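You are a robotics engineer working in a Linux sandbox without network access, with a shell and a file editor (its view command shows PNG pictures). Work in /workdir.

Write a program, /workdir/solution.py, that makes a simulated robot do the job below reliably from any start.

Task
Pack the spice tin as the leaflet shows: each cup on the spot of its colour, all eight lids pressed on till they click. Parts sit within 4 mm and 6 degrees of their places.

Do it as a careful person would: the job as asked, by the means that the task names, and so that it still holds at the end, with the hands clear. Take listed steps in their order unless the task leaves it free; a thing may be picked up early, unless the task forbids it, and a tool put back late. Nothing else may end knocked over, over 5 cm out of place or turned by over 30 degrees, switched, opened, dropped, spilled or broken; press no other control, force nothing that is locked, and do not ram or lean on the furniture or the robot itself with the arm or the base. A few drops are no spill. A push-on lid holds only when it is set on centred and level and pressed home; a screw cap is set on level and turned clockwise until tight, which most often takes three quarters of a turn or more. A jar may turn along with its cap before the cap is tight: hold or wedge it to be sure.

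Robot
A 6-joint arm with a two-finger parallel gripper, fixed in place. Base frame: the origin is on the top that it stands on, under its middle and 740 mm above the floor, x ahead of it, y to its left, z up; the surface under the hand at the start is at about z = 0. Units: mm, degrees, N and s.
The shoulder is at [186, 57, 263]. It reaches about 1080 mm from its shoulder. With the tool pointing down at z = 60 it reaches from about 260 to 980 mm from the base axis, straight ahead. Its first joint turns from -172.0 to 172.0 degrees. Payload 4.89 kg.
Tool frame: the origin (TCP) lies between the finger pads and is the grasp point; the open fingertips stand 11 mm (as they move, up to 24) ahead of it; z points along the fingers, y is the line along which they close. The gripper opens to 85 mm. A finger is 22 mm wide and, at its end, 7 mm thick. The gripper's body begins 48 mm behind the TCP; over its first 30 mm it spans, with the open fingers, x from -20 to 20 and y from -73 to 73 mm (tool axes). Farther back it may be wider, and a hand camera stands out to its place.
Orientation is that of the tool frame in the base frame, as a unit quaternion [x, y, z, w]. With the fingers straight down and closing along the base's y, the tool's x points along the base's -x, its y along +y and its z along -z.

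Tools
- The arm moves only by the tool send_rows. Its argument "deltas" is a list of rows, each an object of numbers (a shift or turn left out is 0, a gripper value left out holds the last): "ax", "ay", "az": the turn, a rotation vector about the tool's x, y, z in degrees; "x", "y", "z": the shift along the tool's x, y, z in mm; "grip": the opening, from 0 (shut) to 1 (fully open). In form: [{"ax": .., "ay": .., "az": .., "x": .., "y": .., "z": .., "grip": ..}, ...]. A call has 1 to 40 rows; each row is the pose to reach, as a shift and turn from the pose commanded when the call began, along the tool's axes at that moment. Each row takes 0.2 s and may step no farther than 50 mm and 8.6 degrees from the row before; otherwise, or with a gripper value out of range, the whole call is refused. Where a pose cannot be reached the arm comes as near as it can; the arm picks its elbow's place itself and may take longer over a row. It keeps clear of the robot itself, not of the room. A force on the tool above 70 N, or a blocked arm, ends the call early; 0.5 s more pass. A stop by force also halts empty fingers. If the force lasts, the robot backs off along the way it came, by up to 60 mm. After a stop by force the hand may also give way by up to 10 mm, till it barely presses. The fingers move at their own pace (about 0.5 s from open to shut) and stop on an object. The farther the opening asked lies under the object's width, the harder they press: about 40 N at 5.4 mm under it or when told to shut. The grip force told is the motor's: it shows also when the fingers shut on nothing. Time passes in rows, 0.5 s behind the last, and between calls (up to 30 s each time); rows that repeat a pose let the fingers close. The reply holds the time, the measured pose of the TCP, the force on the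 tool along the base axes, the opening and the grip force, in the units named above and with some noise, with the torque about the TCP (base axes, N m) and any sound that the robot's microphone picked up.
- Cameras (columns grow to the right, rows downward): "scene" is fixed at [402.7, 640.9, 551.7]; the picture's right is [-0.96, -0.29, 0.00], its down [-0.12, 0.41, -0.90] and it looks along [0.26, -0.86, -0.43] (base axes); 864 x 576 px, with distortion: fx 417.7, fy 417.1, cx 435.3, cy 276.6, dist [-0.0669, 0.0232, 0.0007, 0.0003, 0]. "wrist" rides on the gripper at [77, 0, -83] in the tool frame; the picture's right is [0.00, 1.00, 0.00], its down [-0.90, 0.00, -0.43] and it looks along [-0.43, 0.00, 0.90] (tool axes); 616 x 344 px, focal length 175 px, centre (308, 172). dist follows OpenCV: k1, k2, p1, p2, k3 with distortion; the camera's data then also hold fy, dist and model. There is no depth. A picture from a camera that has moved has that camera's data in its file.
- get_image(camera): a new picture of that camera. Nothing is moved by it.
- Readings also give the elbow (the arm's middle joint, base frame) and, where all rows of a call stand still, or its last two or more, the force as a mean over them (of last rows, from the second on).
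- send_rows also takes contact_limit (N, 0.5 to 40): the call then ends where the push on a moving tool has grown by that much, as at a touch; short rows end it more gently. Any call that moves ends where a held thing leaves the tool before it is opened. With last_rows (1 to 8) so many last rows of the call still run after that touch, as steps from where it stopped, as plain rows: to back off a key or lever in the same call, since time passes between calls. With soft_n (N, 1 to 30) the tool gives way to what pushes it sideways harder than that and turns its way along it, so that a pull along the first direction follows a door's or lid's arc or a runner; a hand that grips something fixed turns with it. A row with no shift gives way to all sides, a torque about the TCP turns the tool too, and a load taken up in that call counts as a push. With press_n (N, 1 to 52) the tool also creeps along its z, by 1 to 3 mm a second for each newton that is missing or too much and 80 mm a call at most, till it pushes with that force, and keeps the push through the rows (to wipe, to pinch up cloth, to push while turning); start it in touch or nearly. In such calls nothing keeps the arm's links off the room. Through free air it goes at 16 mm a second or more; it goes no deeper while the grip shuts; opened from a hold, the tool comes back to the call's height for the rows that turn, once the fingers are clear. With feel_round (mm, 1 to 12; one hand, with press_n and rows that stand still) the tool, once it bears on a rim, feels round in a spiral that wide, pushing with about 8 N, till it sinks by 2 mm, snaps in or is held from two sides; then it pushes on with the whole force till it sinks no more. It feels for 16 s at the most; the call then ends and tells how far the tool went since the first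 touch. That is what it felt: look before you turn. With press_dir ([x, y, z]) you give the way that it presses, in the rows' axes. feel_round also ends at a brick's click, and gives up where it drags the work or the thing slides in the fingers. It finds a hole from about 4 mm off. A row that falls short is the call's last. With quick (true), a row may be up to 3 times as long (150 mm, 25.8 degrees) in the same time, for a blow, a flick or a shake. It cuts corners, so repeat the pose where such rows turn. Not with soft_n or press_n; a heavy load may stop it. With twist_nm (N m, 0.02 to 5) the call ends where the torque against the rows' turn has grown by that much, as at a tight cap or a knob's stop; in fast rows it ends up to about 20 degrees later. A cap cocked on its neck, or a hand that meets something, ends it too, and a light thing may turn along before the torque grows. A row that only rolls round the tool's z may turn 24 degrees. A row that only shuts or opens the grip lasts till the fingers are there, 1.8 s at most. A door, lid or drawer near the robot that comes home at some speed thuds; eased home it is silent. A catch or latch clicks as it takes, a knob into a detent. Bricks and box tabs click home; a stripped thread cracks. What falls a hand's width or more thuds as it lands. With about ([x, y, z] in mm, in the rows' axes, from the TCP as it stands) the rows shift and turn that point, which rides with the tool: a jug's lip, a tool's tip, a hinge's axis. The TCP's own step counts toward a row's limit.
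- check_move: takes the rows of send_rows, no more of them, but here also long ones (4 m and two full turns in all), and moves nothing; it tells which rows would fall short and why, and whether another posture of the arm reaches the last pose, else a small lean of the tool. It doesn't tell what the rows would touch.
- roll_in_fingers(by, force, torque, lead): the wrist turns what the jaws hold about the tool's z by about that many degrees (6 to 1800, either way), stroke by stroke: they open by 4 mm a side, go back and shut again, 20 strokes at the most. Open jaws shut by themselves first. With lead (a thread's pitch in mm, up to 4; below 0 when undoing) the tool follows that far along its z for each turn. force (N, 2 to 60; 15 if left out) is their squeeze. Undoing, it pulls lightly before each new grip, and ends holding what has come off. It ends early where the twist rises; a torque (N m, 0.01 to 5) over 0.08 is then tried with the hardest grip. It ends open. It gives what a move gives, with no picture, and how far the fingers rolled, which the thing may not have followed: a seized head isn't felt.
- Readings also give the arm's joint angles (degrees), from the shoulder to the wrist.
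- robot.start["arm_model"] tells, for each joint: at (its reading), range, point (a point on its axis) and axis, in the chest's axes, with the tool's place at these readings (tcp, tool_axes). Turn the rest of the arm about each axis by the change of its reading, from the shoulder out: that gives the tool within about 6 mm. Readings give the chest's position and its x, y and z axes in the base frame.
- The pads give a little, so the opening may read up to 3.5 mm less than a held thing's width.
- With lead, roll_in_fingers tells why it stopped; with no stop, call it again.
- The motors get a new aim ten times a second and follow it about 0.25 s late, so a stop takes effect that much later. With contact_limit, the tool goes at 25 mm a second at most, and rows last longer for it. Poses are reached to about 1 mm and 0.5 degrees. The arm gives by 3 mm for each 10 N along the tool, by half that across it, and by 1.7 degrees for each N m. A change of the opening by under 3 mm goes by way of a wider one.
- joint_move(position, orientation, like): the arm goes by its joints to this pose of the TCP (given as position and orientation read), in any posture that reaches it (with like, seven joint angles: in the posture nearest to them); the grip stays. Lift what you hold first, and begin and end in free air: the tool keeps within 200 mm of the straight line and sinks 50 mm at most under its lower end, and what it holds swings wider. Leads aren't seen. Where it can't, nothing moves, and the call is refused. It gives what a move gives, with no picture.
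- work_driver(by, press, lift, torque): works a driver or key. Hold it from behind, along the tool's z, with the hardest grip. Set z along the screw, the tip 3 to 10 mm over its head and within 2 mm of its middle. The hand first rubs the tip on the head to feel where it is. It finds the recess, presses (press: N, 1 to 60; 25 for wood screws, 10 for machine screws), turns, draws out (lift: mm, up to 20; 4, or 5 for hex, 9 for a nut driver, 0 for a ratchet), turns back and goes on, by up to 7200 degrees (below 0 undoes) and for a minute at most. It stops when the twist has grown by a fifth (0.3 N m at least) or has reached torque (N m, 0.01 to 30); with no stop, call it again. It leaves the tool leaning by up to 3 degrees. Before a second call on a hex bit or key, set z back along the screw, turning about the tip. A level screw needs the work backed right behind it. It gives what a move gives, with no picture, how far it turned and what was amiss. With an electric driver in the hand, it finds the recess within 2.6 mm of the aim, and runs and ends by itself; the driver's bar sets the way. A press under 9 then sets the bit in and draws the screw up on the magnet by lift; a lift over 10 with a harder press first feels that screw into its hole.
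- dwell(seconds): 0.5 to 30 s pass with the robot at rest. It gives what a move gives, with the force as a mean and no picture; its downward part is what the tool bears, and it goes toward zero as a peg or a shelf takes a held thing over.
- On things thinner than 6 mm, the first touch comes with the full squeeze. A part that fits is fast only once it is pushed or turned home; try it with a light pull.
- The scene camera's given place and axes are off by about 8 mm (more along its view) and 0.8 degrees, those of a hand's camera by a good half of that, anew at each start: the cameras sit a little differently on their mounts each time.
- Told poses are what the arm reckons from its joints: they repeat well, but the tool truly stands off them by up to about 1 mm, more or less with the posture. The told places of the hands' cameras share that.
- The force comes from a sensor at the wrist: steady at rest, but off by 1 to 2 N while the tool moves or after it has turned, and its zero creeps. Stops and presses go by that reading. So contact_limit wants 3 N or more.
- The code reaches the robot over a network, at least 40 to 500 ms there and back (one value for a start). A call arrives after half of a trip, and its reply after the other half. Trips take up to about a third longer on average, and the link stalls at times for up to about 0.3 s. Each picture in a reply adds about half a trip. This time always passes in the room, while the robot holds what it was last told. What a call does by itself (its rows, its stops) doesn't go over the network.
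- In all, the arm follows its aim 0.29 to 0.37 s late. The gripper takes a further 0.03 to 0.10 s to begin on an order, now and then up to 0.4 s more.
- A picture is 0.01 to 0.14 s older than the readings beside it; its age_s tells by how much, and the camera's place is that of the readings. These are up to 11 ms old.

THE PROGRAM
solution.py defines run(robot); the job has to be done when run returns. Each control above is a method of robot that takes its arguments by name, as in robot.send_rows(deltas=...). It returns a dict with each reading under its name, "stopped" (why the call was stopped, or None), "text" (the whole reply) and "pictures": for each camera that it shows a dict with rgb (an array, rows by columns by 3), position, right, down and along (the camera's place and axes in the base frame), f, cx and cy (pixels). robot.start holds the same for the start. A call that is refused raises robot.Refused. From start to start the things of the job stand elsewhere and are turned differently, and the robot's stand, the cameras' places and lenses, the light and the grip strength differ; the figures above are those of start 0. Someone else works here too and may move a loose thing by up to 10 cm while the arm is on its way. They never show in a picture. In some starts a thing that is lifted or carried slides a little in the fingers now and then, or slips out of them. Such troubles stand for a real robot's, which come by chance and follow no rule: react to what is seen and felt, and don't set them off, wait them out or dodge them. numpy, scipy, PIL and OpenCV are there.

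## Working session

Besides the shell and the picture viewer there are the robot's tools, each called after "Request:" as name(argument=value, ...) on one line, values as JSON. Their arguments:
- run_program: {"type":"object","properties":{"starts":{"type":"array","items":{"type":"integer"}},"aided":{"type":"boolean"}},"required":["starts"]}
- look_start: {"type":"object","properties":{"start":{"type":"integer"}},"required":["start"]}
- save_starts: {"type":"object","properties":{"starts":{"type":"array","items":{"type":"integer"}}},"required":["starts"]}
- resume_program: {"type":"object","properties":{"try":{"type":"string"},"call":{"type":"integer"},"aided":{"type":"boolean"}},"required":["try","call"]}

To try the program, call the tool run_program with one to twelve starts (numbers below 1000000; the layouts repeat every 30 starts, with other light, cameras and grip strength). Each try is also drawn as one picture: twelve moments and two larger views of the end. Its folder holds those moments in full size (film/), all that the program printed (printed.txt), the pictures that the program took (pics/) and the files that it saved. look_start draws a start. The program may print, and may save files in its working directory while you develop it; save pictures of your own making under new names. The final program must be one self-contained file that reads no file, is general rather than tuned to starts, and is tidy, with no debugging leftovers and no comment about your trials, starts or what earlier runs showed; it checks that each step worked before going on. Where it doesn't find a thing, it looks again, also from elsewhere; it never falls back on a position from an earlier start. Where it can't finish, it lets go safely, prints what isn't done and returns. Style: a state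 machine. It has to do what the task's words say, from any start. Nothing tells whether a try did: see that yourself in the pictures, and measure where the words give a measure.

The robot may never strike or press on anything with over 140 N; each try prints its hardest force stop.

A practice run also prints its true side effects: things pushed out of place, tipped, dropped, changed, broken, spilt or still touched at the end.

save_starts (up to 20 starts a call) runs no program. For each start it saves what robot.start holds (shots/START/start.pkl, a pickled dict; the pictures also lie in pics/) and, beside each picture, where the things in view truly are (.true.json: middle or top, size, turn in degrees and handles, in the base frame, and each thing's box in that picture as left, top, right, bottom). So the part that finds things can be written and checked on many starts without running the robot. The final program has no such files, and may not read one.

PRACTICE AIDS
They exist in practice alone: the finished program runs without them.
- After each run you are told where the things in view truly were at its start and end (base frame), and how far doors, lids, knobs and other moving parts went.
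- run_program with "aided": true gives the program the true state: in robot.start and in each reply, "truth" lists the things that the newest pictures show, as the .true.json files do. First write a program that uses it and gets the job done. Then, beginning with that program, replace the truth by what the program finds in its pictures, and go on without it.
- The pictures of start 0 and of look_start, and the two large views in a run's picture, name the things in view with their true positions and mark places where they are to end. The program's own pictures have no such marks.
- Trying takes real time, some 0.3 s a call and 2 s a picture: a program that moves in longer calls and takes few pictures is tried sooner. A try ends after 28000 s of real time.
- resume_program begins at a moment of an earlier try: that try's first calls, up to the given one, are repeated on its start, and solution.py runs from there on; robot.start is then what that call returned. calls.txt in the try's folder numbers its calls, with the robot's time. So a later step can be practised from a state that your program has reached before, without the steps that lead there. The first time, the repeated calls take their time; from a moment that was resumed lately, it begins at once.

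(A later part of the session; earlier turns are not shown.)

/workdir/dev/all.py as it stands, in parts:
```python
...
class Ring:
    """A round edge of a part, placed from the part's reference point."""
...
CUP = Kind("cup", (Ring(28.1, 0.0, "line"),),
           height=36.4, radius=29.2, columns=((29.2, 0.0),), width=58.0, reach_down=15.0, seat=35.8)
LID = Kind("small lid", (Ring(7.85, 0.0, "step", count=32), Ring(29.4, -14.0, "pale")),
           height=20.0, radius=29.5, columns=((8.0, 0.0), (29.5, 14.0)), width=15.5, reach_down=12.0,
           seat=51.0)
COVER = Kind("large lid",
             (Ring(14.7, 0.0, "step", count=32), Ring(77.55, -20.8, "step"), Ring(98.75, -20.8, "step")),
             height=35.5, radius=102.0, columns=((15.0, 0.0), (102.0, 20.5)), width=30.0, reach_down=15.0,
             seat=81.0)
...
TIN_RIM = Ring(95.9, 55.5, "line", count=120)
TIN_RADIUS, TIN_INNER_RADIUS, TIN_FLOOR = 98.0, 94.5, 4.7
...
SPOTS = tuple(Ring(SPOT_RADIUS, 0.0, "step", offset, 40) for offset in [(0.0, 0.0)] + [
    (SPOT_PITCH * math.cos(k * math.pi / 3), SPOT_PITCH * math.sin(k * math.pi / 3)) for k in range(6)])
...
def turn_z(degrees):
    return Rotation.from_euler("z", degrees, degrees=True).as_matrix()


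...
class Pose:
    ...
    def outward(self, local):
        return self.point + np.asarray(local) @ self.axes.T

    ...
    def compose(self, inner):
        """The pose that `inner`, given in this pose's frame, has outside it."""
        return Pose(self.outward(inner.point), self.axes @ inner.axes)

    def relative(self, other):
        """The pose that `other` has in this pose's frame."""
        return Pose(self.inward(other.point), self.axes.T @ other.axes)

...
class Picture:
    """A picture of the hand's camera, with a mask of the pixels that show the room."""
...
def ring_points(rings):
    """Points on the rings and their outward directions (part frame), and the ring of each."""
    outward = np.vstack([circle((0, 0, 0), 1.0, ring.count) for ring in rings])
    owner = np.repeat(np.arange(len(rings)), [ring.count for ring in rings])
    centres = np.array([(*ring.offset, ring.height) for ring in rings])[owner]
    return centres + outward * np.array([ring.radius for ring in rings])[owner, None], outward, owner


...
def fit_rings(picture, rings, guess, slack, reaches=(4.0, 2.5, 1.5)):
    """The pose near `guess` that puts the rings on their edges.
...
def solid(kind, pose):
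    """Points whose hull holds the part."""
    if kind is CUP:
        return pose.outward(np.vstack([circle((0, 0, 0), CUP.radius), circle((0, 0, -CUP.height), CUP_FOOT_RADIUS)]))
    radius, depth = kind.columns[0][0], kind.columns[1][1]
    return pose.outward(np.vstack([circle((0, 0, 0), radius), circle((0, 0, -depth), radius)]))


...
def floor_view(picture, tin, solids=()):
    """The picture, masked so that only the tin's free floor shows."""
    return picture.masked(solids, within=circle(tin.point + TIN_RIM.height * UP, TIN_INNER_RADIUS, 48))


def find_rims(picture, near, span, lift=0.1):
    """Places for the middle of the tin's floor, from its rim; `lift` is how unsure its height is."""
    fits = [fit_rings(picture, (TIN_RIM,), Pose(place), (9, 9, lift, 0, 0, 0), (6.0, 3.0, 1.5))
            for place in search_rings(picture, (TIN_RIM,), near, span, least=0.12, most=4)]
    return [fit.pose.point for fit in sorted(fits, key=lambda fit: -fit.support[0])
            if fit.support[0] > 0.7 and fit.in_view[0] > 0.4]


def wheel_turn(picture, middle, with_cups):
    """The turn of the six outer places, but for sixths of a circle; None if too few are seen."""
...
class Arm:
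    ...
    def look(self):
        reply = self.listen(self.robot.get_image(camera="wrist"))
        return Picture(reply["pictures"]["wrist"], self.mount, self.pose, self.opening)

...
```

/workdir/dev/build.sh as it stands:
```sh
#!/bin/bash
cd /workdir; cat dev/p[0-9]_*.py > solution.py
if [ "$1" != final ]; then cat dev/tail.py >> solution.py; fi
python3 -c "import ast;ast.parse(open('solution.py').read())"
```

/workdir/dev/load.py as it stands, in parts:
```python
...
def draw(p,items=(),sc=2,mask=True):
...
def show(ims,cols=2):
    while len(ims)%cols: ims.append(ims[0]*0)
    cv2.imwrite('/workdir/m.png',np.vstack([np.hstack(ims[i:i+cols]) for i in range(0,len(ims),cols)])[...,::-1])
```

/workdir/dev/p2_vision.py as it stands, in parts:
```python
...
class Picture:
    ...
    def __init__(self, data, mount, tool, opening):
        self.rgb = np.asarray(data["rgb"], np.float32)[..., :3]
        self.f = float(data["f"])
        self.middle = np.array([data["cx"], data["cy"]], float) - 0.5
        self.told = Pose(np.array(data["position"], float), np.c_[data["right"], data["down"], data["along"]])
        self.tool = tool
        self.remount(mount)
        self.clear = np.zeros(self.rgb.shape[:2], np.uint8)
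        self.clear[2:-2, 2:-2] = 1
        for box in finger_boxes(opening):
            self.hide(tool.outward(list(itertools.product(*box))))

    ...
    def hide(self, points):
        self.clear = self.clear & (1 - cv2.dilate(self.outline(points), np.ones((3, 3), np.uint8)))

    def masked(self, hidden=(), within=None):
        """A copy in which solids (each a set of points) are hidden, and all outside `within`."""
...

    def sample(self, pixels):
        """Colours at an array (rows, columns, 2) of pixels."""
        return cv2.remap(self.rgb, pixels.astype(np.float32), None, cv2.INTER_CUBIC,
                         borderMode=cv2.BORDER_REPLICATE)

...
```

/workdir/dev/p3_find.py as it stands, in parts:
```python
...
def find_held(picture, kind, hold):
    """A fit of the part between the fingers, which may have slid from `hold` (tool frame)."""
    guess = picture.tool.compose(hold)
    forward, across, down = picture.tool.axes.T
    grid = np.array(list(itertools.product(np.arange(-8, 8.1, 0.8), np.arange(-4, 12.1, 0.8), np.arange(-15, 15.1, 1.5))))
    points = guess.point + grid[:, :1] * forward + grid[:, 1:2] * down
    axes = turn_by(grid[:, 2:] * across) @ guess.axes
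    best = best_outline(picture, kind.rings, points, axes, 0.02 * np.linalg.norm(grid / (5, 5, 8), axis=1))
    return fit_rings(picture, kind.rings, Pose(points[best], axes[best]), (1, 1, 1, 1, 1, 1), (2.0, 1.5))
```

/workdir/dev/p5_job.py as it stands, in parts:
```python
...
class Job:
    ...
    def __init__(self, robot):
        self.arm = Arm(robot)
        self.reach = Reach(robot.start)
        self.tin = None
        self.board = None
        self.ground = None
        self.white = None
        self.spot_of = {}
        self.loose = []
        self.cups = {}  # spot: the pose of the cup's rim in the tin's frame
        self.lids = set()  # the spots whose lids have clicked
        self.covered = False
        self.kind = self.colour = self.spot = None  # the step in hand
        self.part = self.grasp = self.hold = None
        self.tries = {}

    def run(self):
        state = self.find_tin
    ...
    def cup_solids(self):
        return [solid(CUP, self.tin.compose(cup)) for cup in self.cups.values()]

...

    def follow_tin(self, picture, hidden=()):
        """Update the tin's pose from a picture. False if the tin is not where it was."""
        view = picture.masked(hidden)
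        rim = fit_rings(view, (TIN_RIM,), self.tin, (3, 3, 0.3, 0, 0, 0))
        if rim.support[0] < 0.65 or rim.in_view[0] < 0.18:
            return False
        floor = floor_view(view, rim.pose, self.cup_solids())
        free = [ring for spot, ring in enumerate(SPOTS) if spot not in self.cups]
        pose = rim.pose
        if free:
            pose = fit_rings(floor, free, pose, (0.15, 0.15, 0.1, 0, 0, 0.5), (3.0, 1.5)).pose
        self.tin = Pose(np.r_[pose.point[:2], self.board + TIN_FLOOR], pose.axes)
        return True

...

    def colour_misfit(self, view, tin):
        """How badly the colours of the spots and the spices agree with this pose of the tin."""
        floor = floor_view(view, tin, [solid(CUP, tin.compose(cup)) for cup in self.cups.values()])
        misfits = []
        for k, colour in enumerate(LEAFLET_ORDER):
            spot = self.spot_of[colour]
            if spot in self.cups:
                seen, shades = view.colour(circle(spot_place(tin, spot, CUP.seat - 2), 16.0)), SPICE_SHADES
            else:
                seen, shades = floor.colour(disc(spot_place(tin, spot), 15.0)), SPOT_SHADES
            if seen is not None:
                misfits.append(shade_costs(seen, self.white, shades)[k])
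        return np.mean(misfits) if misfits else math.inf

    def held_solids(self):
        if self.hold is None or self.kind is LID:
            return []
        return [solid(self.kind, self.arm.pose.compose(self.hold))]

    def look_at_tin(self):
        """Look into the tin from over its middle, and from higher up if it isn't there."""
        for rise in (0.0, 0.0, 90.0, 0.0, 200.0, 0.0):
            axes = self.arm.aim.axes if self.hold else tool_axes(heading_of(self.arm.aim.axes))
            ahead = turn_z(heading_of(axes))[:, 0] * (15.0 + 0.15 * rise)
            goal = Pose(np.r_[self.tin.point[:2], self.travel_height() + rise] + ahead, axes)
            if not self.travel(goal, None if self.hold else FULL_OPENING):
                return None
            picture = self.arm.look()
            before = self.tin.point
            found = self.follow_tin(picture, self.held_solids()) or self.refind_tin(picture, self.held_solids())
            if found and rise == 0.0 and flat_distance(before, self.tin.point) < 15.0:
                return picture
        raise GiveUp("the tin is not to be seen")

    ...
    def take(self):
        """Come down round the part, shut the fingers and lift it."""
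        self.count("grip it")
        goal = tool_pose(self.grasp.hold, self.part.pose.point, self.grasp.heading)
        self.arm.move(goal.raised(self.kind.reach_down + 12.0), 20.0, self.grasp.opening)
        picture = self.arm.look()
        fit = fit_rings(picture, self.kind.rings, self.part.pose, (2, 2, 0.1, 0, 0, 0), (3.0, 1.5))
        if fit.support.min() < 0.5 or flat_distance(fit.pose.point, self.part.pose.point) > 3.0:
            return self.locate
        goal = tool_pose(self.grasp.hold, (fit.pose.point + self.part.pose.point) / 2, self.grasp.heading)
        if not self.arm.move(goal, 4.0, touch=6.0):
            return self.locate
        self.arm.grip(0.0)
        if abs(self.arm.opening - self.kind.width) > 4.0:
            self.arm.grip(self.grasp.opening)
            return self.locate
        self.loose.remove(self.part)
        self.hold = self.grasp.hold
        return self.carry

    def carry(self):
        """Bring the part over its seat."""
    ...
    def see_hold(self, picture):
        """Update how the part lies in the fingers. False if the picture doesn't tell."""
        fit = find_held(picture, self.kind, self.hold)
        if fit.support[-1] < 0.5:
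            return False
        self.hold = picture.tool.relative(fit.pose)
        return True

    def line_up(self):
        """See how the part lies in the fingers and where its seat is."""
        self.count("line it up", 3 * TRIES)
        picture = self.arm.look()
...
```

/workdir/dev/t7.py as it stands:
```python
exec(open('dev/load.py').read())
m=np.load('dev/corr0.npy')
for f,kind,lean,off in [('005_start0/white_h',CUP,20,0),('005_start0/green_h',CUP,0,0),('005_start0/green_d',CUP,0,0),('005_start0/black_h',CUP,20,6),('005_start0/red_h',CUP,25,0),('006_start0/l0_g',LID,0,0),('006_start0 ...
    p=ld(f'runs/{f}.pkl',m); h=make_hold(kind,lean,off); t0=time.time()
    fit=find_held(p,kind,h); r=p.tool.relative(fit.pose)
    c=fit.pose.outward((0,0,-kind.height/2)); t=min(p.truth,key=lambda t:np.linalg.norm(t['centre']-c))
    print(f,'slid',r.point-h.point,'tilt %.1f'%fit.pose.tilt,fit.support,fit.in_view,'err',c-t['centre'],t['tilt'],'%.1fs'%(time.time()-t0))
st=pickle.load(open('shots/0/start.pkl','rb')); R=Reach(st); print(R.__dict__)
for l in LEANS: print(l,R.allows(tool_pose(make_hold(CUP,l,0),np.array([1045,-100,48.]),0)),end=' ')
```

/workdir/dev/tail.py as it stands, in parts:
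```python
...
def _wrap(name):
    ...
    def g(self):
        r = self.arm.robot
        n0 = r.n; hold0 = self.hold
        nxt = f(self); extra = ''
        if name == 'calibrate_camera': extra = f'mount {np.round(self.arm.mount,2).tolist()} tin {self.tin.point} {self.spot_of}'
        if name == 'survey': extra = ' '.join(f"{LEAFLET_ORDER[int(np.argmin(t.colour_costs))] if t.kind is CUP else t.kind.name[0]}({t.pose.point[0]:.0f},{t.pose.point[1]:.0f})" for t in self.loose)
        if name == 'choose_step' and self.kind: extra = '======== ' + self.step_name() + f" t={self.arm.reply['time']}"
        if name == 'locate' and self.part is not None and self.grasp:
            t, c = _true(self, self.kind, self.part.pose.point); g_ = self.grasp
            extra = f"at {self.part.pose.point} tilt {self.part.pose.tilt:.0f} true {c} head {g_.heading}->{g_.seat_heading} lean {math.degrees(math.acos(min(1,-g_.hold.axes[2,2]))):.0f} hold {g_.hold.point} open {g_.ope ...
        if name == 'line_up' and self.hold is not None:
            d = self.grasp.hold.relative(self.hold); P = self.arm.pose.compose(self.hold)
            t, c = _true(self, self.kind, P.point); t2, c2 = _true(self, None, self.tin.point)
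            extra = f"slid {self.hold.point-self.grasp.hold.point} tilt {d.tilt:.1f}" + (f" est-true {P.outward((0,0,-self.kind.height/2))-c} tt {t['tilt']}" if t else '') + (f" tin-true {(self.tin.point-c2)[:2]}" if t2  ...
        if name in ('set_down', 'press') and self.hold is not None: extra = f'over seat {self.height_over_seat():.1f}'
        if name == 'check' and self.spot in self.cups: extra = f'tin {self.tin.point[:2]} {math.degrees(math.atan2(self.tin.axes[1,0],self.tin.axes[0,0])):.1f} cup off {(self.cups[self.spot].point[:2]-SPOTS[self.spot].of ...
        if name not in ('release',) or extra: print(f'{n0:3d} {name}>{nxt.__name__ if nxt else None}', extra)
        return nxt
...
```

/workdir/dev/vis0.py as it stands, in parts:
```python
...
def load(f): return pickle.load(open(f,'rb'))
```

View /workdir/m.png

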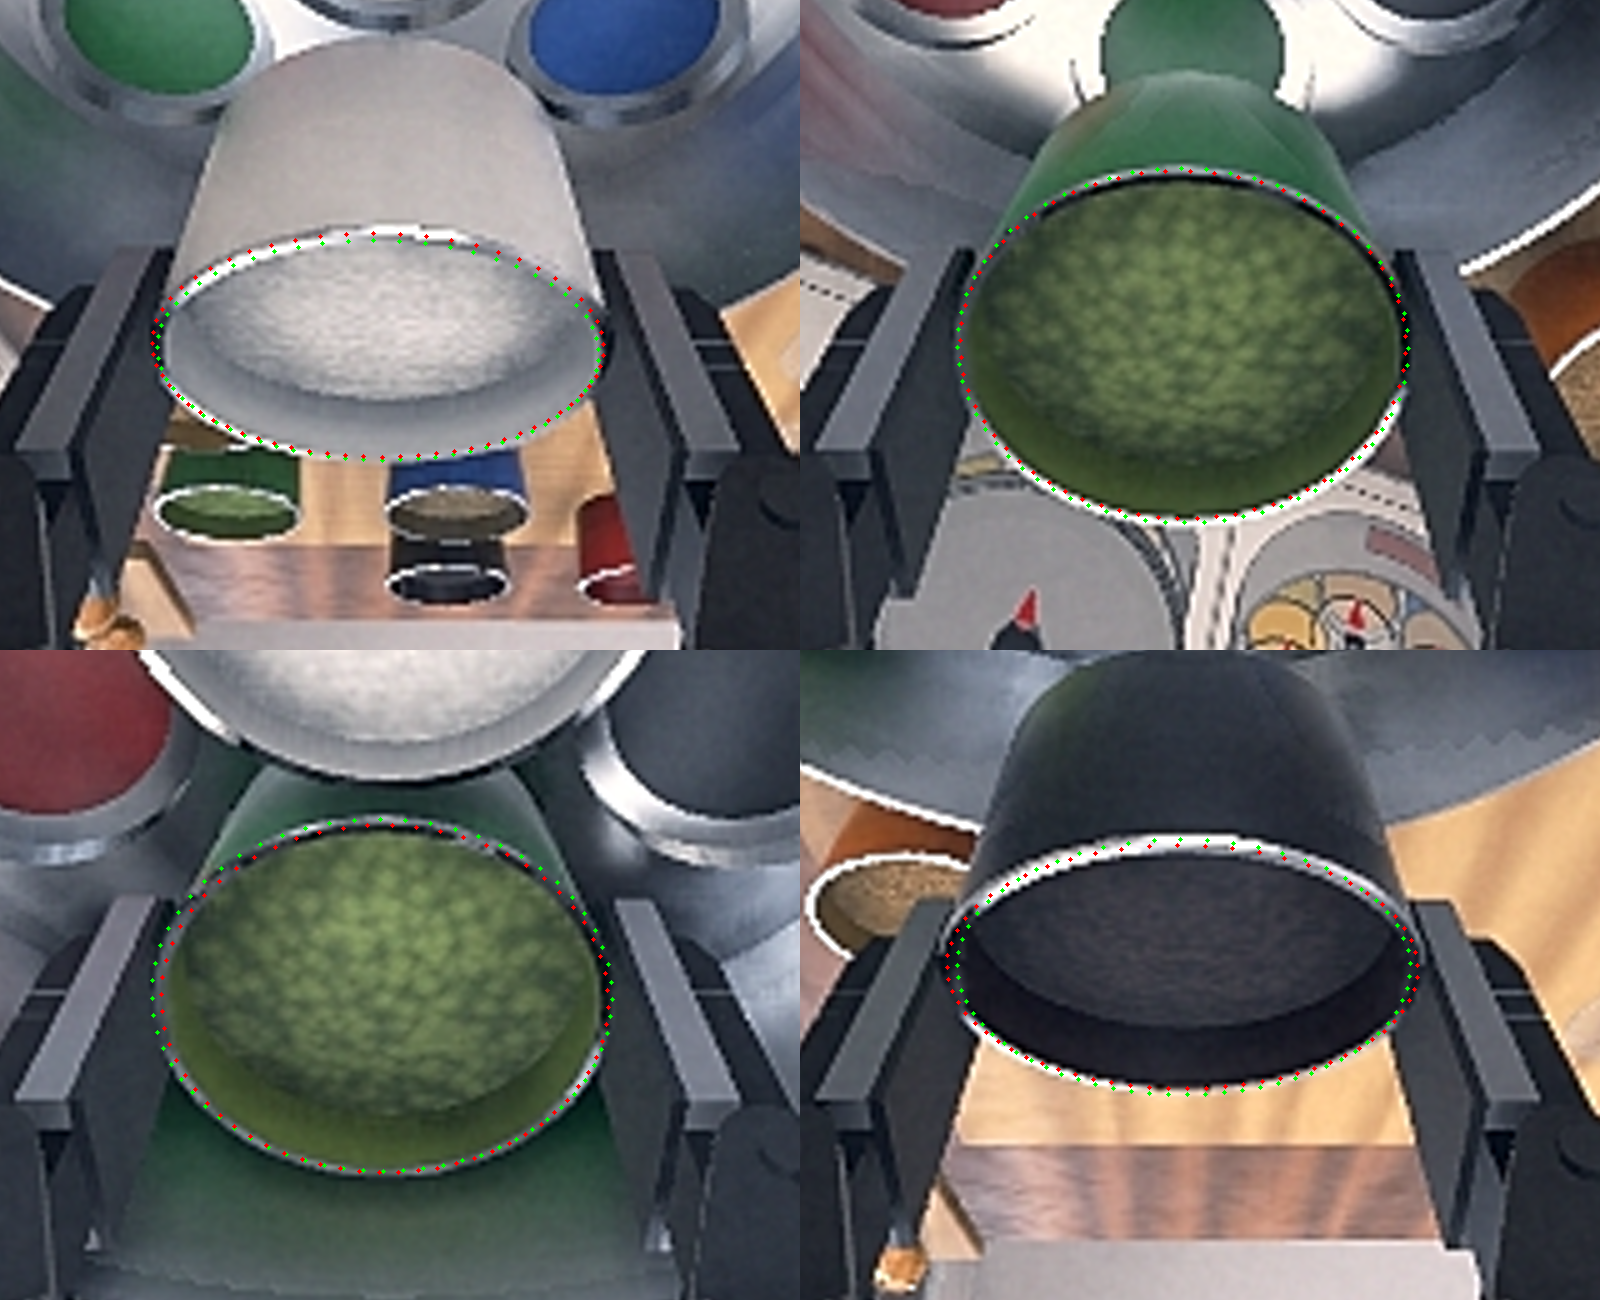

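```bash
cd /workdir; python3 - <<'E'
p='dev/p2_vision.py'; s=open(p).read()
s=s.replace('''        self.clear = np.zeros(self.rgb.shape[:2], np.uint8)
        self.clear[2:-2, 2:-2] = 1
        for box''','''        self.whole = np.zeros(self.rgb.shape[:2], np.uint8)
        self.whole[2:-2, 2:-2] = 1
        self.clear = self.whole
        for box''')
s=s.replace('''    def sample(self, pixels):''','''    def unmasked(self):
        """A copy for things between the fingers, which the fingers don't hide."""
        twin = self.masked()
        twin.clear = self.whole
        return twin

    def sample(self, pixels):''')
open(p,'w').write(s)
p='dev/p3_find.py'; s=open(p).read()
s=s.replace('''    guess = picture.tool.compose(hold)
''','''    picture = picture.unmasked() if kind is CUP else picture
    guess = picture.tool.compose(hold)
''')
open(p,'w').write(s)
E
python3 dev/t7.py | head -5
```

```text
005_start0/white_h slid [-2.3  -0.36  4.15] tilt 0.3 [0.62] [1.] err [ 2.8  -0.14 -0.9 ] 0 0.4s
005_start0/green_h slid [1.24 0.03 0.11] tilt 0.2 [0.86] [1.] err [-0.38  0.99  1.51] 0 0.3s
005_start0/green_d slid [1.32 0.27 0.47] tilt 0.3 [0.8] [1.] err [-0.7   1.21  1.05] 0 0.3s
005_start0/black_h slid [1.14 0.87 1.25] tilt 0.7 [0.8] [1.] err [-1.    0.2   0.72] 0 0.3s
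005_start0/red_h slid [-0.76  0.14  2.53] tilt 0.4 [0.84] [1.] err [-0.2   0.69  0.27] 0 0.3s
```

```bash
cd /workdir; python3 - <<'E'
p='dev/p5_job.py'; s=open(p).read()
s=s.replace('''        self.hold = self.grasp.hold
        return self.carry
''','''        self.hold = self.grasp.hold
        self.arm.look()
        return self.carry
''')
s=s.replace('''        self.hold = picture.tool.relative(fit.pose)
        return True
''','''        hold = picture.tool.relative(fit.pose)
        change = self.hold.relative(hold)
        if np.linalg.norm(change.point) > 3.0 or change.tilt > 3.0:
            self.hold = hold
        return True
''')
s=s.replace('''        self.tries = {}

    def run''','''        self.clicks_before = 0
        self.tries = {}

    def run''')
open(p,'w').write(s)
E
dev/build.sh
```

```text
(no output)
```

Request:
run_program(starts=[0], aided=true)

```text
start 0: the program ran to its end; ended at 593 s after 360 calls; force stops 0; side effects: wj tin lid is still touched; picture: runs/008_start0/film.png
truly, at the start (base frame, mm): spice tin middle [700.0, -35.0, 42.0], turned -180.0 degrees; white spice cup middle [1045.0, -100.0, 30.0], turned -180.0 degrees; yellow spice cup middle [865.0, -10.0, 30.0], turned -180.0 degrees; red spice cup middle [1045.0, 80.0, 30.0], turned -180.0 degrees; green spice cup middle [955.0, -100.0, 30.0], turned -180.0 degrees; black spice cup middle [1045.0, -10.0, 30.0], turned -180.0 degrees; blue spice cup middle [955.0, -10.0, 30.0], turned -180.0 degrees; orange spice cup middle [865.0, -100.0, 30.0], turned -180.0 degrees; small clear lid middle [970.0, 133.0, 22.0], turned -180.0 degrees; small clear lid middle [880.0, 133.0, 22.0], turned -180.0 degrees; small clear lid middle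 [790.0, 133.0, 22.0], turned -180.0 degrees; small clear lid middle [700.0, 133.0, 22.0], turned -180.0 degrees; small clear lid middle [610.0, 133.0, 22.0], turned -180.0 degrees; small clear lid middle [520.0, 133.0, 22.0], turned -180.0 degrees; small clear lid middle [430.0, 133.0, 22.0], turned -180.0 degrees; large window lid middle [450.0, -35.0, 31.0], turned 180.0 degrees
truly, at the end (base frame, mm): spice tin middle [725.0, 0.0, 42.0], turned -180.0 degrees; white spice cup middle [724.0, 0.0, 34.0], turned 179.0 degrees; yellow spice cup middle [663.0, 0.0, 34.0], turned -179.0 degrees; red spice cup middle [695.0, -54.0, 34.0], turned 52.0 degrees; green spice cup middle [756.0, -53.0, 34.0], turned 180.0 degrees; black spice cup middle [788.0, 0.0, 34.0], turned -180.0 degrees; blue spice cup middle [756.0, 55.0, 34.0], turned -180.0 degrees; orange spice cup middle [694.0, 54.0, 34.0], turned -168.0 degrees; small clear lid middle [756.0, 55.0, 58.0], turned 180.0 degrees; small clear lid middle [663.0, 0.0, 58.0], turned 180.0 degrees; small clear lid middle [756.0, -53.0, 58.0], turned 180.0 degrees; small clear lid middle [724.0, 0.0, 58.0], turned 180.0 degrees; small clear lid middle [695.0, -54.0, 58.0], turned 180.0 degrees; small clear lid middle [694.0, 54.0, 58.0], turned -180.0 degrees; small clear lid middle [788.0, 0.0, 58.0], turned 175.0 degrees; large window lid middle [740.0, 0.0, 104.0], turned 180.0 degrees
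Not finished: the tin is not to be seen. Still to do: the large lid. cpu 46
```

```bash
cd /workdir; cat runs/008_start0/trace.txt | cut -c1-210
```

```text
  0 find_tin>calibrate_camera 
  2 calibrate_camera>find_tin mount [0.0, 0.0, 0.0, 0.0, 0.0, 0.0] tin [699.3 -36.2  21.2] {}
 15 find_tin>calibrate_camera 
 18 calibrate_camera>survey mount [2.54, -1.6, 3.18, -0.08, -0.16, -0.05] tin [724.4   0.2  17.6] {'white': 0, 'black': 1, 'blue': 2, 'orange': 3, 'yellow': 4, 'red': 5, 'green': 6}
 31 survey>choose_step orange(865,-100) green(955,-99) yellow(865,-10) black(1045,-9) blue(955,-9) red(1045,80) white(1045,-99) s(790,133) s(610,133) s(700,133) s(970,133) s(880,133) l(450,-34) s(431,133) s(520
 35 choose_step>locate ======== white cup t=63.1
 35 locate>take at [1044.2  -99.3   49.3] tilt 0 true [1045. -100.   30.] head 0->0 lean 22 hold [-0.   0.   3.3] open 73.0
 37 take>carry 
 42 carry>line_up 
 44 line_up>set_down slid [-2.4  0.1  4.2] tilt 1.6 est-true [ 3.5 -0.2 -1.6] tt 0 tin-true [-0.2  0.2] gap 15.6
     [48] [719.2  -0.1  62.4] w 58.4 lim 4.0 ['stopped in row 9: TOUCH']
 45 set_down>carry over seat 2.9
 49 carry>line_up 
 51 line_up>set_down slid [-2.4  0.1  4.2] tilt 1.6 est-true [ 3.   0.  -1.5] tt 2 tin-true [0.4 0.2] gap 15.6
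     [55] [719.5   0.1  62.3] w 58.4 lim 4.0 ['stopped in row 9: TOUCH']
 52 set_down>carry over seat 2.8
 56 carry>line_up 
 58 line_up>set_down slid [-2.4  0.1  4.2] tilt 1.6 est-true [ 3.4  0.4 -1.7] tt 2 tin-true [0.4 0.1] gap 15.6
     [62] [721.7  -0.   57.9] w 58.4 lim 4.0 ['stopped in row 13: TOUCH']
 59 set_down>release over seat -1.7
 64 check>choose_step tin [724.5   0.3] 0.3 cup off [-0.2 -0. ]
 67 choose_step>locate ======== green cup t=118.7
 67 locate>take at [954.9 -99.4  49.3] tilt 0 true [ 955. -100.   30.] head -60->-60 lean 0 hold [0.  0.  4.5] open 73.0
 69 take>carry 
 74 carry>line_up 
 76 line_up>set_down slid [-2.6 -0.3  2.5] tilt 0.7 est-true [ 0.6 -1.5 -1.1] tt 0 tin-true [0.7 0.2] gap 7.8
     [80] [755.7 -51.5  58.7] w 58.4 lim 4.0 ['stopped in row 13: TOUCH']
 77 set_down>release over seat -1.7
 82 check>choose_step tin [724.3  -0.1] 0.3 cup off [-0.4  1.5]
 85 choose_step>locate ======== red cup t=147.9
 85 locate>take at [1044.8   81.    49.3] tilt 0 true [1045.   80.   30.] head -10->-140 lean 18 hold [-5.7  0.   5.6] open 73.0
 87 take>carry 
 92 carry>line_up 
 94 line_up>carry slid [-2.   0.2  3. ] tilt 1.6 est-true [-1.6 -1.6 -1.1] tt 0 tin-true [ 0.6 -0.2] gap 1.7
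 95 carry>line_up 
 97 line_up>set_down slid [-2.   0.2  3. ] tilt 1.6 est-true [-2.3 -1.3 -0.8] tt 2 tin-true [0.5 0. ] gap 1.7
     [101] [702.1 -49.1  61.9] w 57.1 lim 4.0 ['stopped in row 10: TOUCH']
 98 set_down>carry over seat 2.5
102 carry>line_up 
104 line_up>set_down slid [-2.   0.2  3. ] tilt 1.6 est-true [-2.3 -1.9 -0.3] tt 4 tin-true [ 0.4 -0.2] gap 1.8
     [108] [701.  -49.7  61.4] w 57.1 lim 4.0 ['stopped in row 10: TOUCH']
105 set_down>carry over seat 2.0
109 carry>line_up 
111 line_up>carry slid [-0.6  0.1  1.4] tilt 2.5 est-true [0.2 0.1 0.3] tt 4 tin-true [ 0.4 -0. ] gap 0.9
112 carry>line_up 
113 line_up>set_down slid [-0.6  0.1  1.4] tilt 2.5 est-true [0.2 0.1 0.4] tt 1 tin-true [ 0.6 -0.1] gap 1.0
     [117] [701.1 -48.6  57. ] w 57.1 lim 4.0 ['stopped in row 12: TOUCH']
114 set_down>release over seat -0.7
cup not seated 0
119 check>choose_step tin [724.3   0. ] 0.3 cup off [1.5 0.9]
122 choose_step>locate ======== yellow cup t=208.6
122 locate>take at [864.7  -9.4  49.3] tilt 0 true [865. -10.  30.] head -10->-10 lean 0 hold [0.  0.  4.5] open 73.0
124 take>carry 
129 carry>line_up 
131 line_up>set_down slid [0. 0. 0.] tilt 0.0 est-true [0.  0.4 1.1] tt 0 tin-true [0.  0.1] gap 2.1
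     [135] [661.9   0.1  58. ] w 57.1 lim 4.0 ['stopped in row 13: TOUCH']
132 set_down>release over seat 0.1
137 check>choose_step tin [724.5   0.2] 0.4 cup off [-0.1  1. ]
140 choose_step>locate ======== orange cup t=239.9
140 locate>take at [864.9 -99.4  49.3] tilt 0 true [ 865. -100.   30.] head -70->-70 lean 0 hold [-3.   0.   4.5] open 73.0
142 take>carry 
     [148] [863.7 -96.2 126.7] w 0.0 lim None ['stopped in row 4: the held thing left the tool']
147 carry>recover 
148 recover>locate 
151 locate>take at [ 841.6 -113.1   49.3] tilt 0 true [ 842. -114.   30.] head -70->-70 lean 0 hold [-3.   0.   4.5] open 73.0
153 take>carry 
158 carry>line_up 
160 line_up>set_down slid [0. 0. 0.] tilt 0.0 est-true [-0.2  1.2  1.7] tt 0 tin-true [0.2 0.6] gap 2.5
     [164] [692.1  57.   58.1] w 57.5 lim 4.0 ['stopped in row 13: TOUCH']
161 set_down>release over seat 0.2
166 check>choose_step tin [724.6  -0. ] 0.5 cup off [ 0.5 -0.2]
169 choose_step>locate ======== blue cup t=289.9
169 locate>take at [954.8  -9.7  49.3] tilt 0 true [955. -10.  30.] head 50->50 lean 0 hold [3.  0.  4.5] open 73.0
171 take>carry 
176 carry>line_up 
178 line_up>set_down slid [0. 0. 0.] tilt 0.0 est-true [ 0.4 -0.2  1.6] tt 0 tin-true [0.5 0.6] gap 2.5
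     [182] [757.1  56.9  58.6] w 57.1 lim 4.0 ['stopped in row 10: TOUCH']
179 set_down>release over seat 0.7
184 check>choose_step tin [724.4   0.4] 0.2 cup off [-0.2  0.3]
187 choose_step>locate ======== black cup t=320.1
187 locate>take at [1044.5   -9.3   49.3] tilt 0 true [1045.  -10.   30.] head 0->0 lean 22 hold [5.6 0.  1.1] open 73.0
189 take>carry 
194 carry>line_up 
196 line_up>set_down slid [0. 0. 0.] tilt 0.0 est-true [-0.4  0.4  0.2] tt 0 tin-true [1.  0.3] gap 0.1
     [200] [792.3   0.7  55.7] w 58.0 lim 4.0 ['stopped in row 14: TOUCH']
197 set_down>release over seat -0.8
202 check>choose_step tin [724.8   0.3] 0.3 cup off [0.7 0.3]
205 choose_step>locate ======== lid of the white cup t=351.0
205 locate>take at [699.7 133.7  32.9] tilt 0 true [700. 133.  22.] head -60->-60 lean 0 hold [ 0.   0.  12.5] open 30.5
207 take>carry 
212 carry>line_up 
214 line_up>set_down slid [0. 0. 0.] tilt 0.0 est-true [0.3 1.  0.9] tt 0 tin-true [0.5 0.3] gap 3.8
     [218] [723.4   0.   82.9] w 15.5 lim 4.0 ['stopped in row 10: TOUCH']
215 set_down>press over seat 1.8
     [219] [723.5   0.4  81.7] w 15.5 lim 14.0 ['heard: snap', 'stopped in row 8: TOUCH']
218 press>release over seat 0.6
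221 check>choose_step tin [724.6   0.1] 0.3 cup off [-0.8 -0.2]
224 choose_step>locate ======== lid of the green cup t=380.6
224 locate>take at [789.6 133.3  32.9] tilt 0 true [790. 133.  22.] head 20->20 lean 0 hold [ 0.   0.  12.5] open 30.5
226 take>carry 
231 carry>line_up 
233 line_up>set_down slid [0. 0. 0.] tilt 0.0 est-true [-0.4 -0.7  0.9] tt 0 tin-true [-0.3  0. ] gap 3.8
     [237] [755.8 -53.   82.7] w 15.5 lim 4.0 ['stopped in row 12: TOUCH']
234 set_down>press over seat 1.6
     [238] [756.1 -53.1  81.5] w 15.5 lim 14.0 ['heard: snap', 'stopped in row 8: TOUCH']
237 press>release over seat 0.4
240 check>choose_step tin [724.6   0.3] 0.3 cup off [-0.7  0.7]
243 choose_step>locate ======== lid of the red cup t=411.7
243 locate>take at [609.5 133.5  32.9] tilt 0 true [610. 133.  22.] head 0->0 lean 0 hold [ 0.   0.  12.5] open 30.5
245 take>carry 
250 carry>line_up 
252 line_up>set_down slid [0. 0. 0.] tilt 0.0 est-true [-0.1 -0.1 -0.1] tt 0 tin-true [-0.7 -0.2] gap 3.8
     [256] [693.9 -54.2  82.1] w 15.5 lim 4.0 ['stopped in row 12: TOUCH']
253 set_down>press over seat 1.0
     [257] [694.1 -54.2  80.7] w 15.5 lim 14.0 ['heard: snap', 'stopped in row 8: TOUCH']
256 press>release over seat -0.4
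259 check>choose_step tin [724.7   0.2] 0.3 cup off [0.9 0.6]
262 choose_step>locate ======== lid of the yellow cup t=441.3
262 locate>take at [879.8 133.5  32.9] tilt 0 true [880. 133.  22.] head 0->0 lean 0 hold [ 0.   0.  12.5] open 30.5
264 take>carry 
269 carry>line_up 
271 line_up>set_down slid [0. 0. 0.] tilt 0.0 est-true [-0.   0.3  0.7] tt 0 tin-true [-0.9  0.1] gap 3.8
     [275] [662.1   0.4  82.4] w 15.5 lim 4.0 ['stopped in row 10: TOUCH']
272 set_down>press over seat 1.3
     [276] [662.5  -0.1  81.2] w 15.5 lim 14.0 ['heard: snap', 'stopped in row 8: TOUCH']
275 press>release over seat 0.1
278 check>choose_step tin [724.7   0.4] 0.3 cup off [0.1 0.8]
281 choose_step>locate ======== lid of the orange cup t=472.0
281 locate>take at [519.6 133.5  32.9] tilt 0 true [520. 133.  22.] head 0->0 lean 0 hold [ 0.   0.  12.5] open 30.5
283 take>carry 
288 carry>line_up 
290 line_up>set_down slid [0. 0. 0.] tilt 0.0 est-true [-0.2  0.   0.7] tt 0 tin-true [-0.7  0.3] gap 3.8
     [294] [693.6  54.1  82.9] w 15.5 lim 4.0 ['stopped in row 10: TOUCH']
291 set_down>press over seat 1.8
     [295] [693.5  53.7  81.8] w 15.5 lim 14.0 ['heard: snap', 'stopped in row 9: TOUCH']
294 press>release over seat 0.7
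297 check>choose_step tin [724.7   0.2] 0.3 cup off [ 0.5 -0.3]
300 choose_step>locate ======== lid of the blue cup t=501.5
300 locate>take at [969.5 133.6  32.9] tilt 0 true [970. 133.  22.] head 0->0 lean 8 hold [ 0.   0.  13.9] open 30.5
302 take>carry 
307 carry>line_up 
309 line_up>set_down slid [0. 0. 0.] tilt 0.0 est-true [-0.3  0.4  0.3] tt 1 tin-true [-0.   0.5] gap 3.7
     [313] [754.   54.8  83.6] w 15.5 lim 4.0 ['stopped in row 11: TOUCH']
310 set_down>press over seat 1.2
     [314] [754.1  54.6  82.4] w 15.5 lim 14.0 ['heard: snap', 'stopped in row 9: TOUCH']
313 press>release over seat 0.0
316 check>choose_step tin [724.9   0.1] 0.3 cup off [0.3 0.6]
319 choose_step>locate ======== lid of the black cup t=531.5
319 locate>take at [429.8 133.5  32.9] tilt 0 true [430. 133.  22.] head 0->0 lean 0 hold [ 0.   0.  12.5] open 30.5
321 take>carry 
326 carry>line_up 
328 line_up>set_down slid [0. 0. 0.] tilt 0.0 est-true [-0.   0.4  0. ] tt 0 tin-true [-0.1  0.1] gap 3.8
     [332] [788.4   0.3  81.7] w 15.5 lim 4.0 ['stopped in row 12: TOUCH']
329 set_down>press over seat 0.6
     [333] [788.3   0.3  80.6] w 15.5 lim 14.0 ['heard: snap', 'stopped in row 8: TOUCH']
332 press>release over seat -0.5
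335 check>choose_step tin [724.8   0.3] 0.3 cup off [0.9 0.2]
338 choose_step>locate ======== large lid t=563.3
338 locate>take at [449.9 -34.6  48.4] tilt 0 true [450. -35.  31.] head 0->0 lean 0 hold [0.  0.  8.7] open 45.0
340 take>carry 
345 carry>line_up 
Not finished: the tin is not to be seen. Still to do: the large lid.
```

```bash
cd /workdir; cat > dev/lg.py <<'E'
exec(open('/workdir/dev/load.py').read())
import re
class Log:
    def __init__(s,d):
        s.d=d=d if d.startswith('runs') else 'runs/'+d
        s.L=pickle.load(open(d+'/log.pkl','rb')); s.trace=open(d+'/trace.txt').read()
        m=re.findall(r'mount (\[.*?\])',s.trace); s.mount=np.array(eval(m[-1])) if m else np.zeros(6)
    def state(s,n):
        while s.L[n][0]=='get_image': n-=1
        return s.L[n][2]
    def pic(s,n):
        assert s.L[n][0]=='get_image',n
        o=s.L[n][2]; st=s.state(n)
        p=Picture(o['pictures']['wrist'],s.mount,Pose(np.array(st['position']),Rotation.from_quat(st['orientation']).as_matrix()),float(np.clip(st['gripper_width'],0,85)))
        T=o.get('truth'); p.truth=T['things'] if isinstance(T,dict) else T; p.n=n; p.width=st['gripper_width']
        return p
    def pics(s,a=0,b=None): return [n for n in range(a,b or len(s.L)) if n<len(s.L) and s.L[n][0]=='get_image']
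E
python3 - <<'E'
exec(open('/workdir/dev/lg.py').read())
L=Log('008_start0')
for n in L.pics(0,20):
    p=L.pic(n); print(n,L.state(n)['time'],p.tool.point,[t['centre'] for t in p.truth if t['name']=='spice tin'],L.state(n)['ft_force'])
ns=L.pics(339); print(ns)
show([draw(L.pic(n),sc=1.5,mask=False) for n in ns[:4]])
E
```

```text
2 3.0 [650.    0.4 344.7] [[700.0, -35.0, 42.0]] [-0.3, 0.4, 0.4]
4 5.1 [718.9 -36.1 251.1] [[700.0, -35.0, 42.0]] [-0.4, 0.8, -0.5]
6 7.0 [718.7 -36.6 126.4] [[724.0, 0.0, 42.0]] [-0.3, 0.2, 0.8]
8 9.3 [684.  -36.6 126. ] [[724.0, 0.0, 42.0]] [1.4, 1.7, -0.6]
10 12.1 [744.4 -35.8 126.5] [[724.0, 0.0, 42.0]] [-2.1, -1.2, 1.6]
12 16.9 [695.6 -56.1 126. ] [[724.0, 0.0, 42.0]] [0.6, 2.1, -1.6]
15 24.6 [695.6 -15.8 126.1] [[724.0, 0.0, 42.0]] [-0.7, -0.9, 2.7]
18 31.2 [650.   -0.1 344.8] [[724.0, 0.0, 42.0]] [0.4, 1.0, 0.1]
[340, 342, 345, 348, 350, 352, 354, 356, 358, 360]
```

View /workdir/m.png

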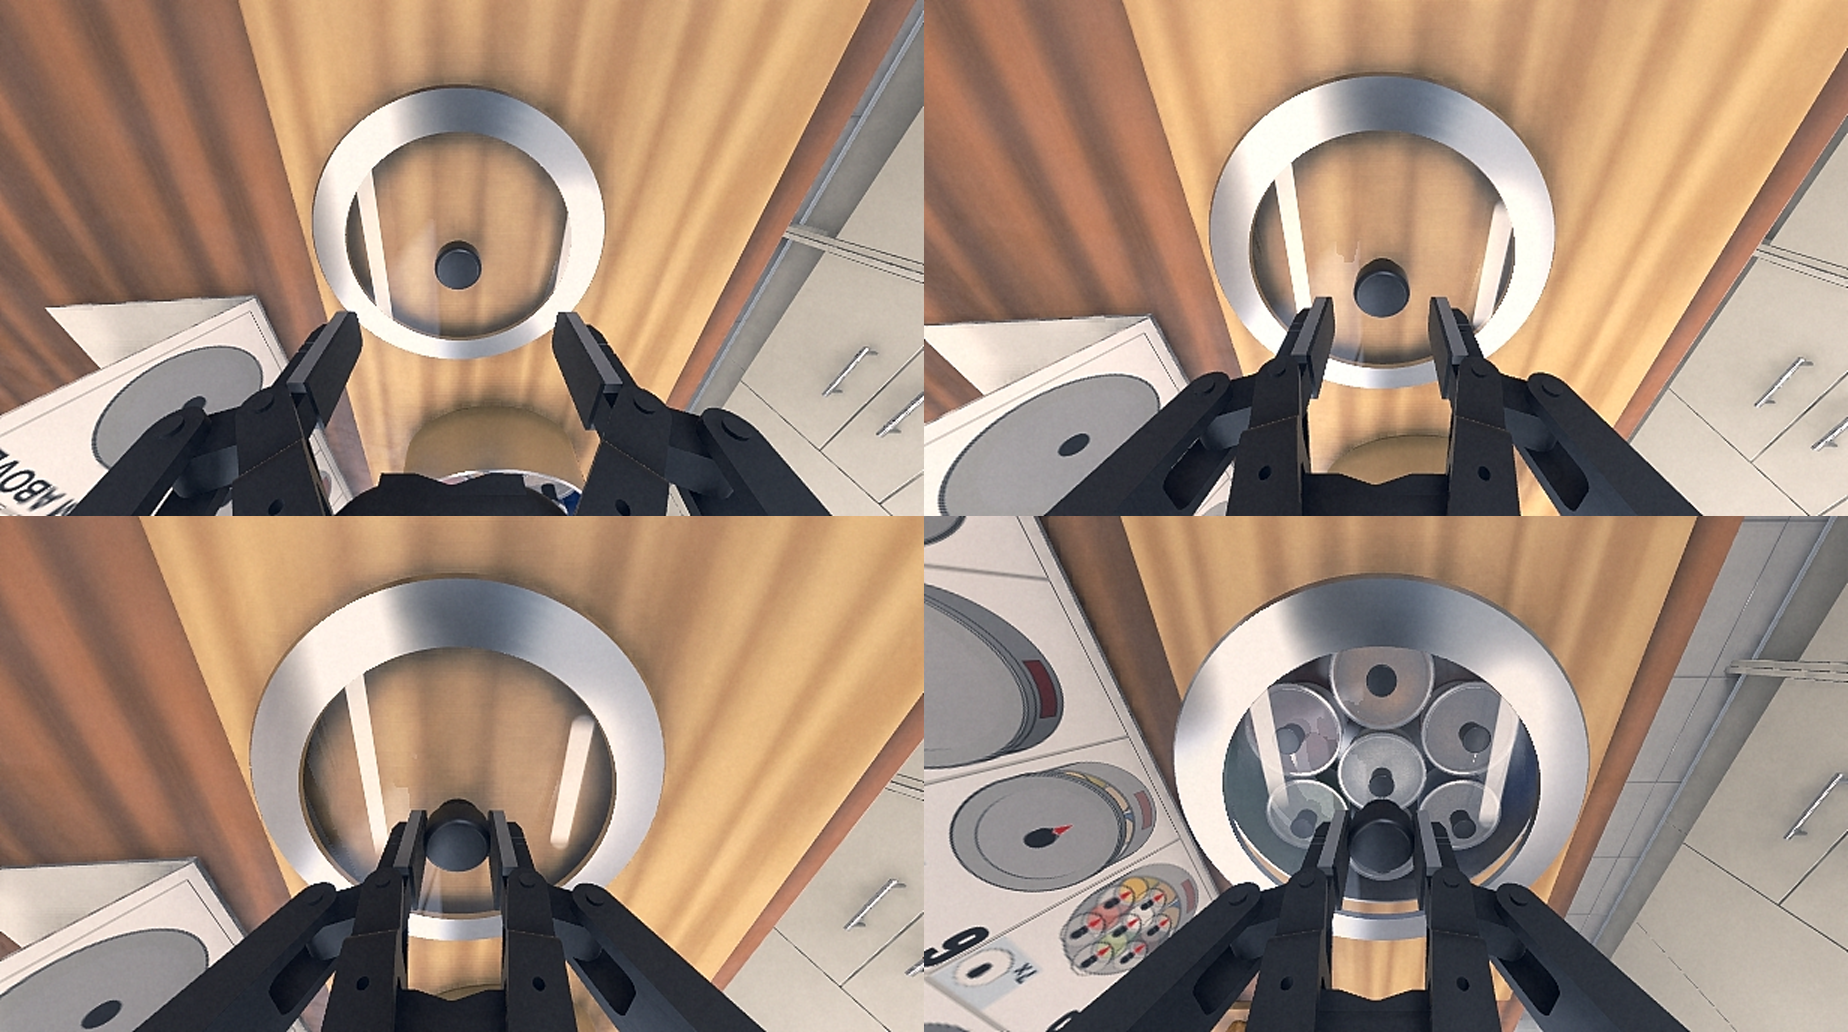

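```bash
cd /workdir; python3 - <<'E'
p='dev/p5_job.py'; s=open(p).read()
a=s.index('    def follow_tin('); b=s.index('    def colour_misfit')
s=s[:a]+'''    def past_held(self, picture):
        """The picture without what the part in the fingers hides. A small lid is clear."""
        if self.hold is None or self.kind is LID:
            return picture
        pose = picture.tool.compose(self.hold)
        window = pose.outward(ring_points(COVER.rings[1:2])[0]) if self.kind is COVER else None
        return picture.masked([solid(self.kind, pose)], within=window)

    def follow_tin(self, picture):
        """Update the tin's pose from a picture. False if the tin is not where it was."""
        view = self.past_held(picture)
        if self.hold and self.kind is COVER:
            knobs = [Ring(LID.rings[0].radius, LID.seat, "step", tuple(cup.point[:2]), 24) for cup in self.cups.values()]
            fit = fit_rings(view, knobs, self.tin, (2, 2, 0.3, 0, 0, 1), (3.0, 1.5))
            if np.sum((fit.support > 0.55) & (fit.in_view > 0.6)) < 3:
                return False
        else:
            fit = fit_rings(view, (TIN_RIM,), self.tin, (3, 3, 0.3, 0, 0, 0))
            if fit.support[0] < 0.65 or fit.in_view[0] < 0.18:
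                return False
            free = [ring for spot, ring in enumerate(SPOTS) if spot not in self.cups]
            if free:
                fit = fit_rings(floor_view(view, fit.pose, self.cup_solids()), free, fit.pose,
                                (0.15, 0.15, 0.1, 0, 0, 0.5), (3.0, 1.5))
        self.tin = Pose(np.r_[fit.pose.point[:2], self.board + TIN_FLOOR], fit.pose.axes)
        return True

    def refind_tin(self, picture):
        """Find the tin in a picture after it was moved. False if it doesn't show."""
        view = self.past_held(picture)
        for middle in find_rims(view, self.tin.point, 150.0):
            turn = wheel_turn(view, middle, with_cups=bool(self.cups))
            if turn is None:
                continue
            poses = [Pose(middle, turn_z(turn + 60 * k)) for k in range(6)]
            self.tin = min(poses, key=lambda pose: self.colour_misfit(view, pose))
            return self.follow_tin(picture)
        return False

'''+s[b:]
a=s.index('    def held_solids('); b=s.index('    def look_at_tin')
s=s[:a]+s[b:]
s=s.replace(', self.held_solids())',')')
s=s.replace('if np.linalg.norm(change.point) > 3.0 or change.tilt > 3.0:','if np.linalg.norm(change.point) > (6.5 if self.kind is CUP else 2.5) or change.tilt > 4.0:')
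open(p,'w').write(s)

p='dev/tail.py'; s=open(p).read()
s=s.replace('''            extra = f"slid {self.hold.point-self.grasp.hold.point} tilt {d.tilt:.1f}"''','''            extra = f"slid {self.hold.point-self.grasp.hold.point} tilt {d.tilt:.1f} w {self.arm.opening}"''')
open(p,'w').write(s)
E
dev/build.sh
```

```text
(no output)
```

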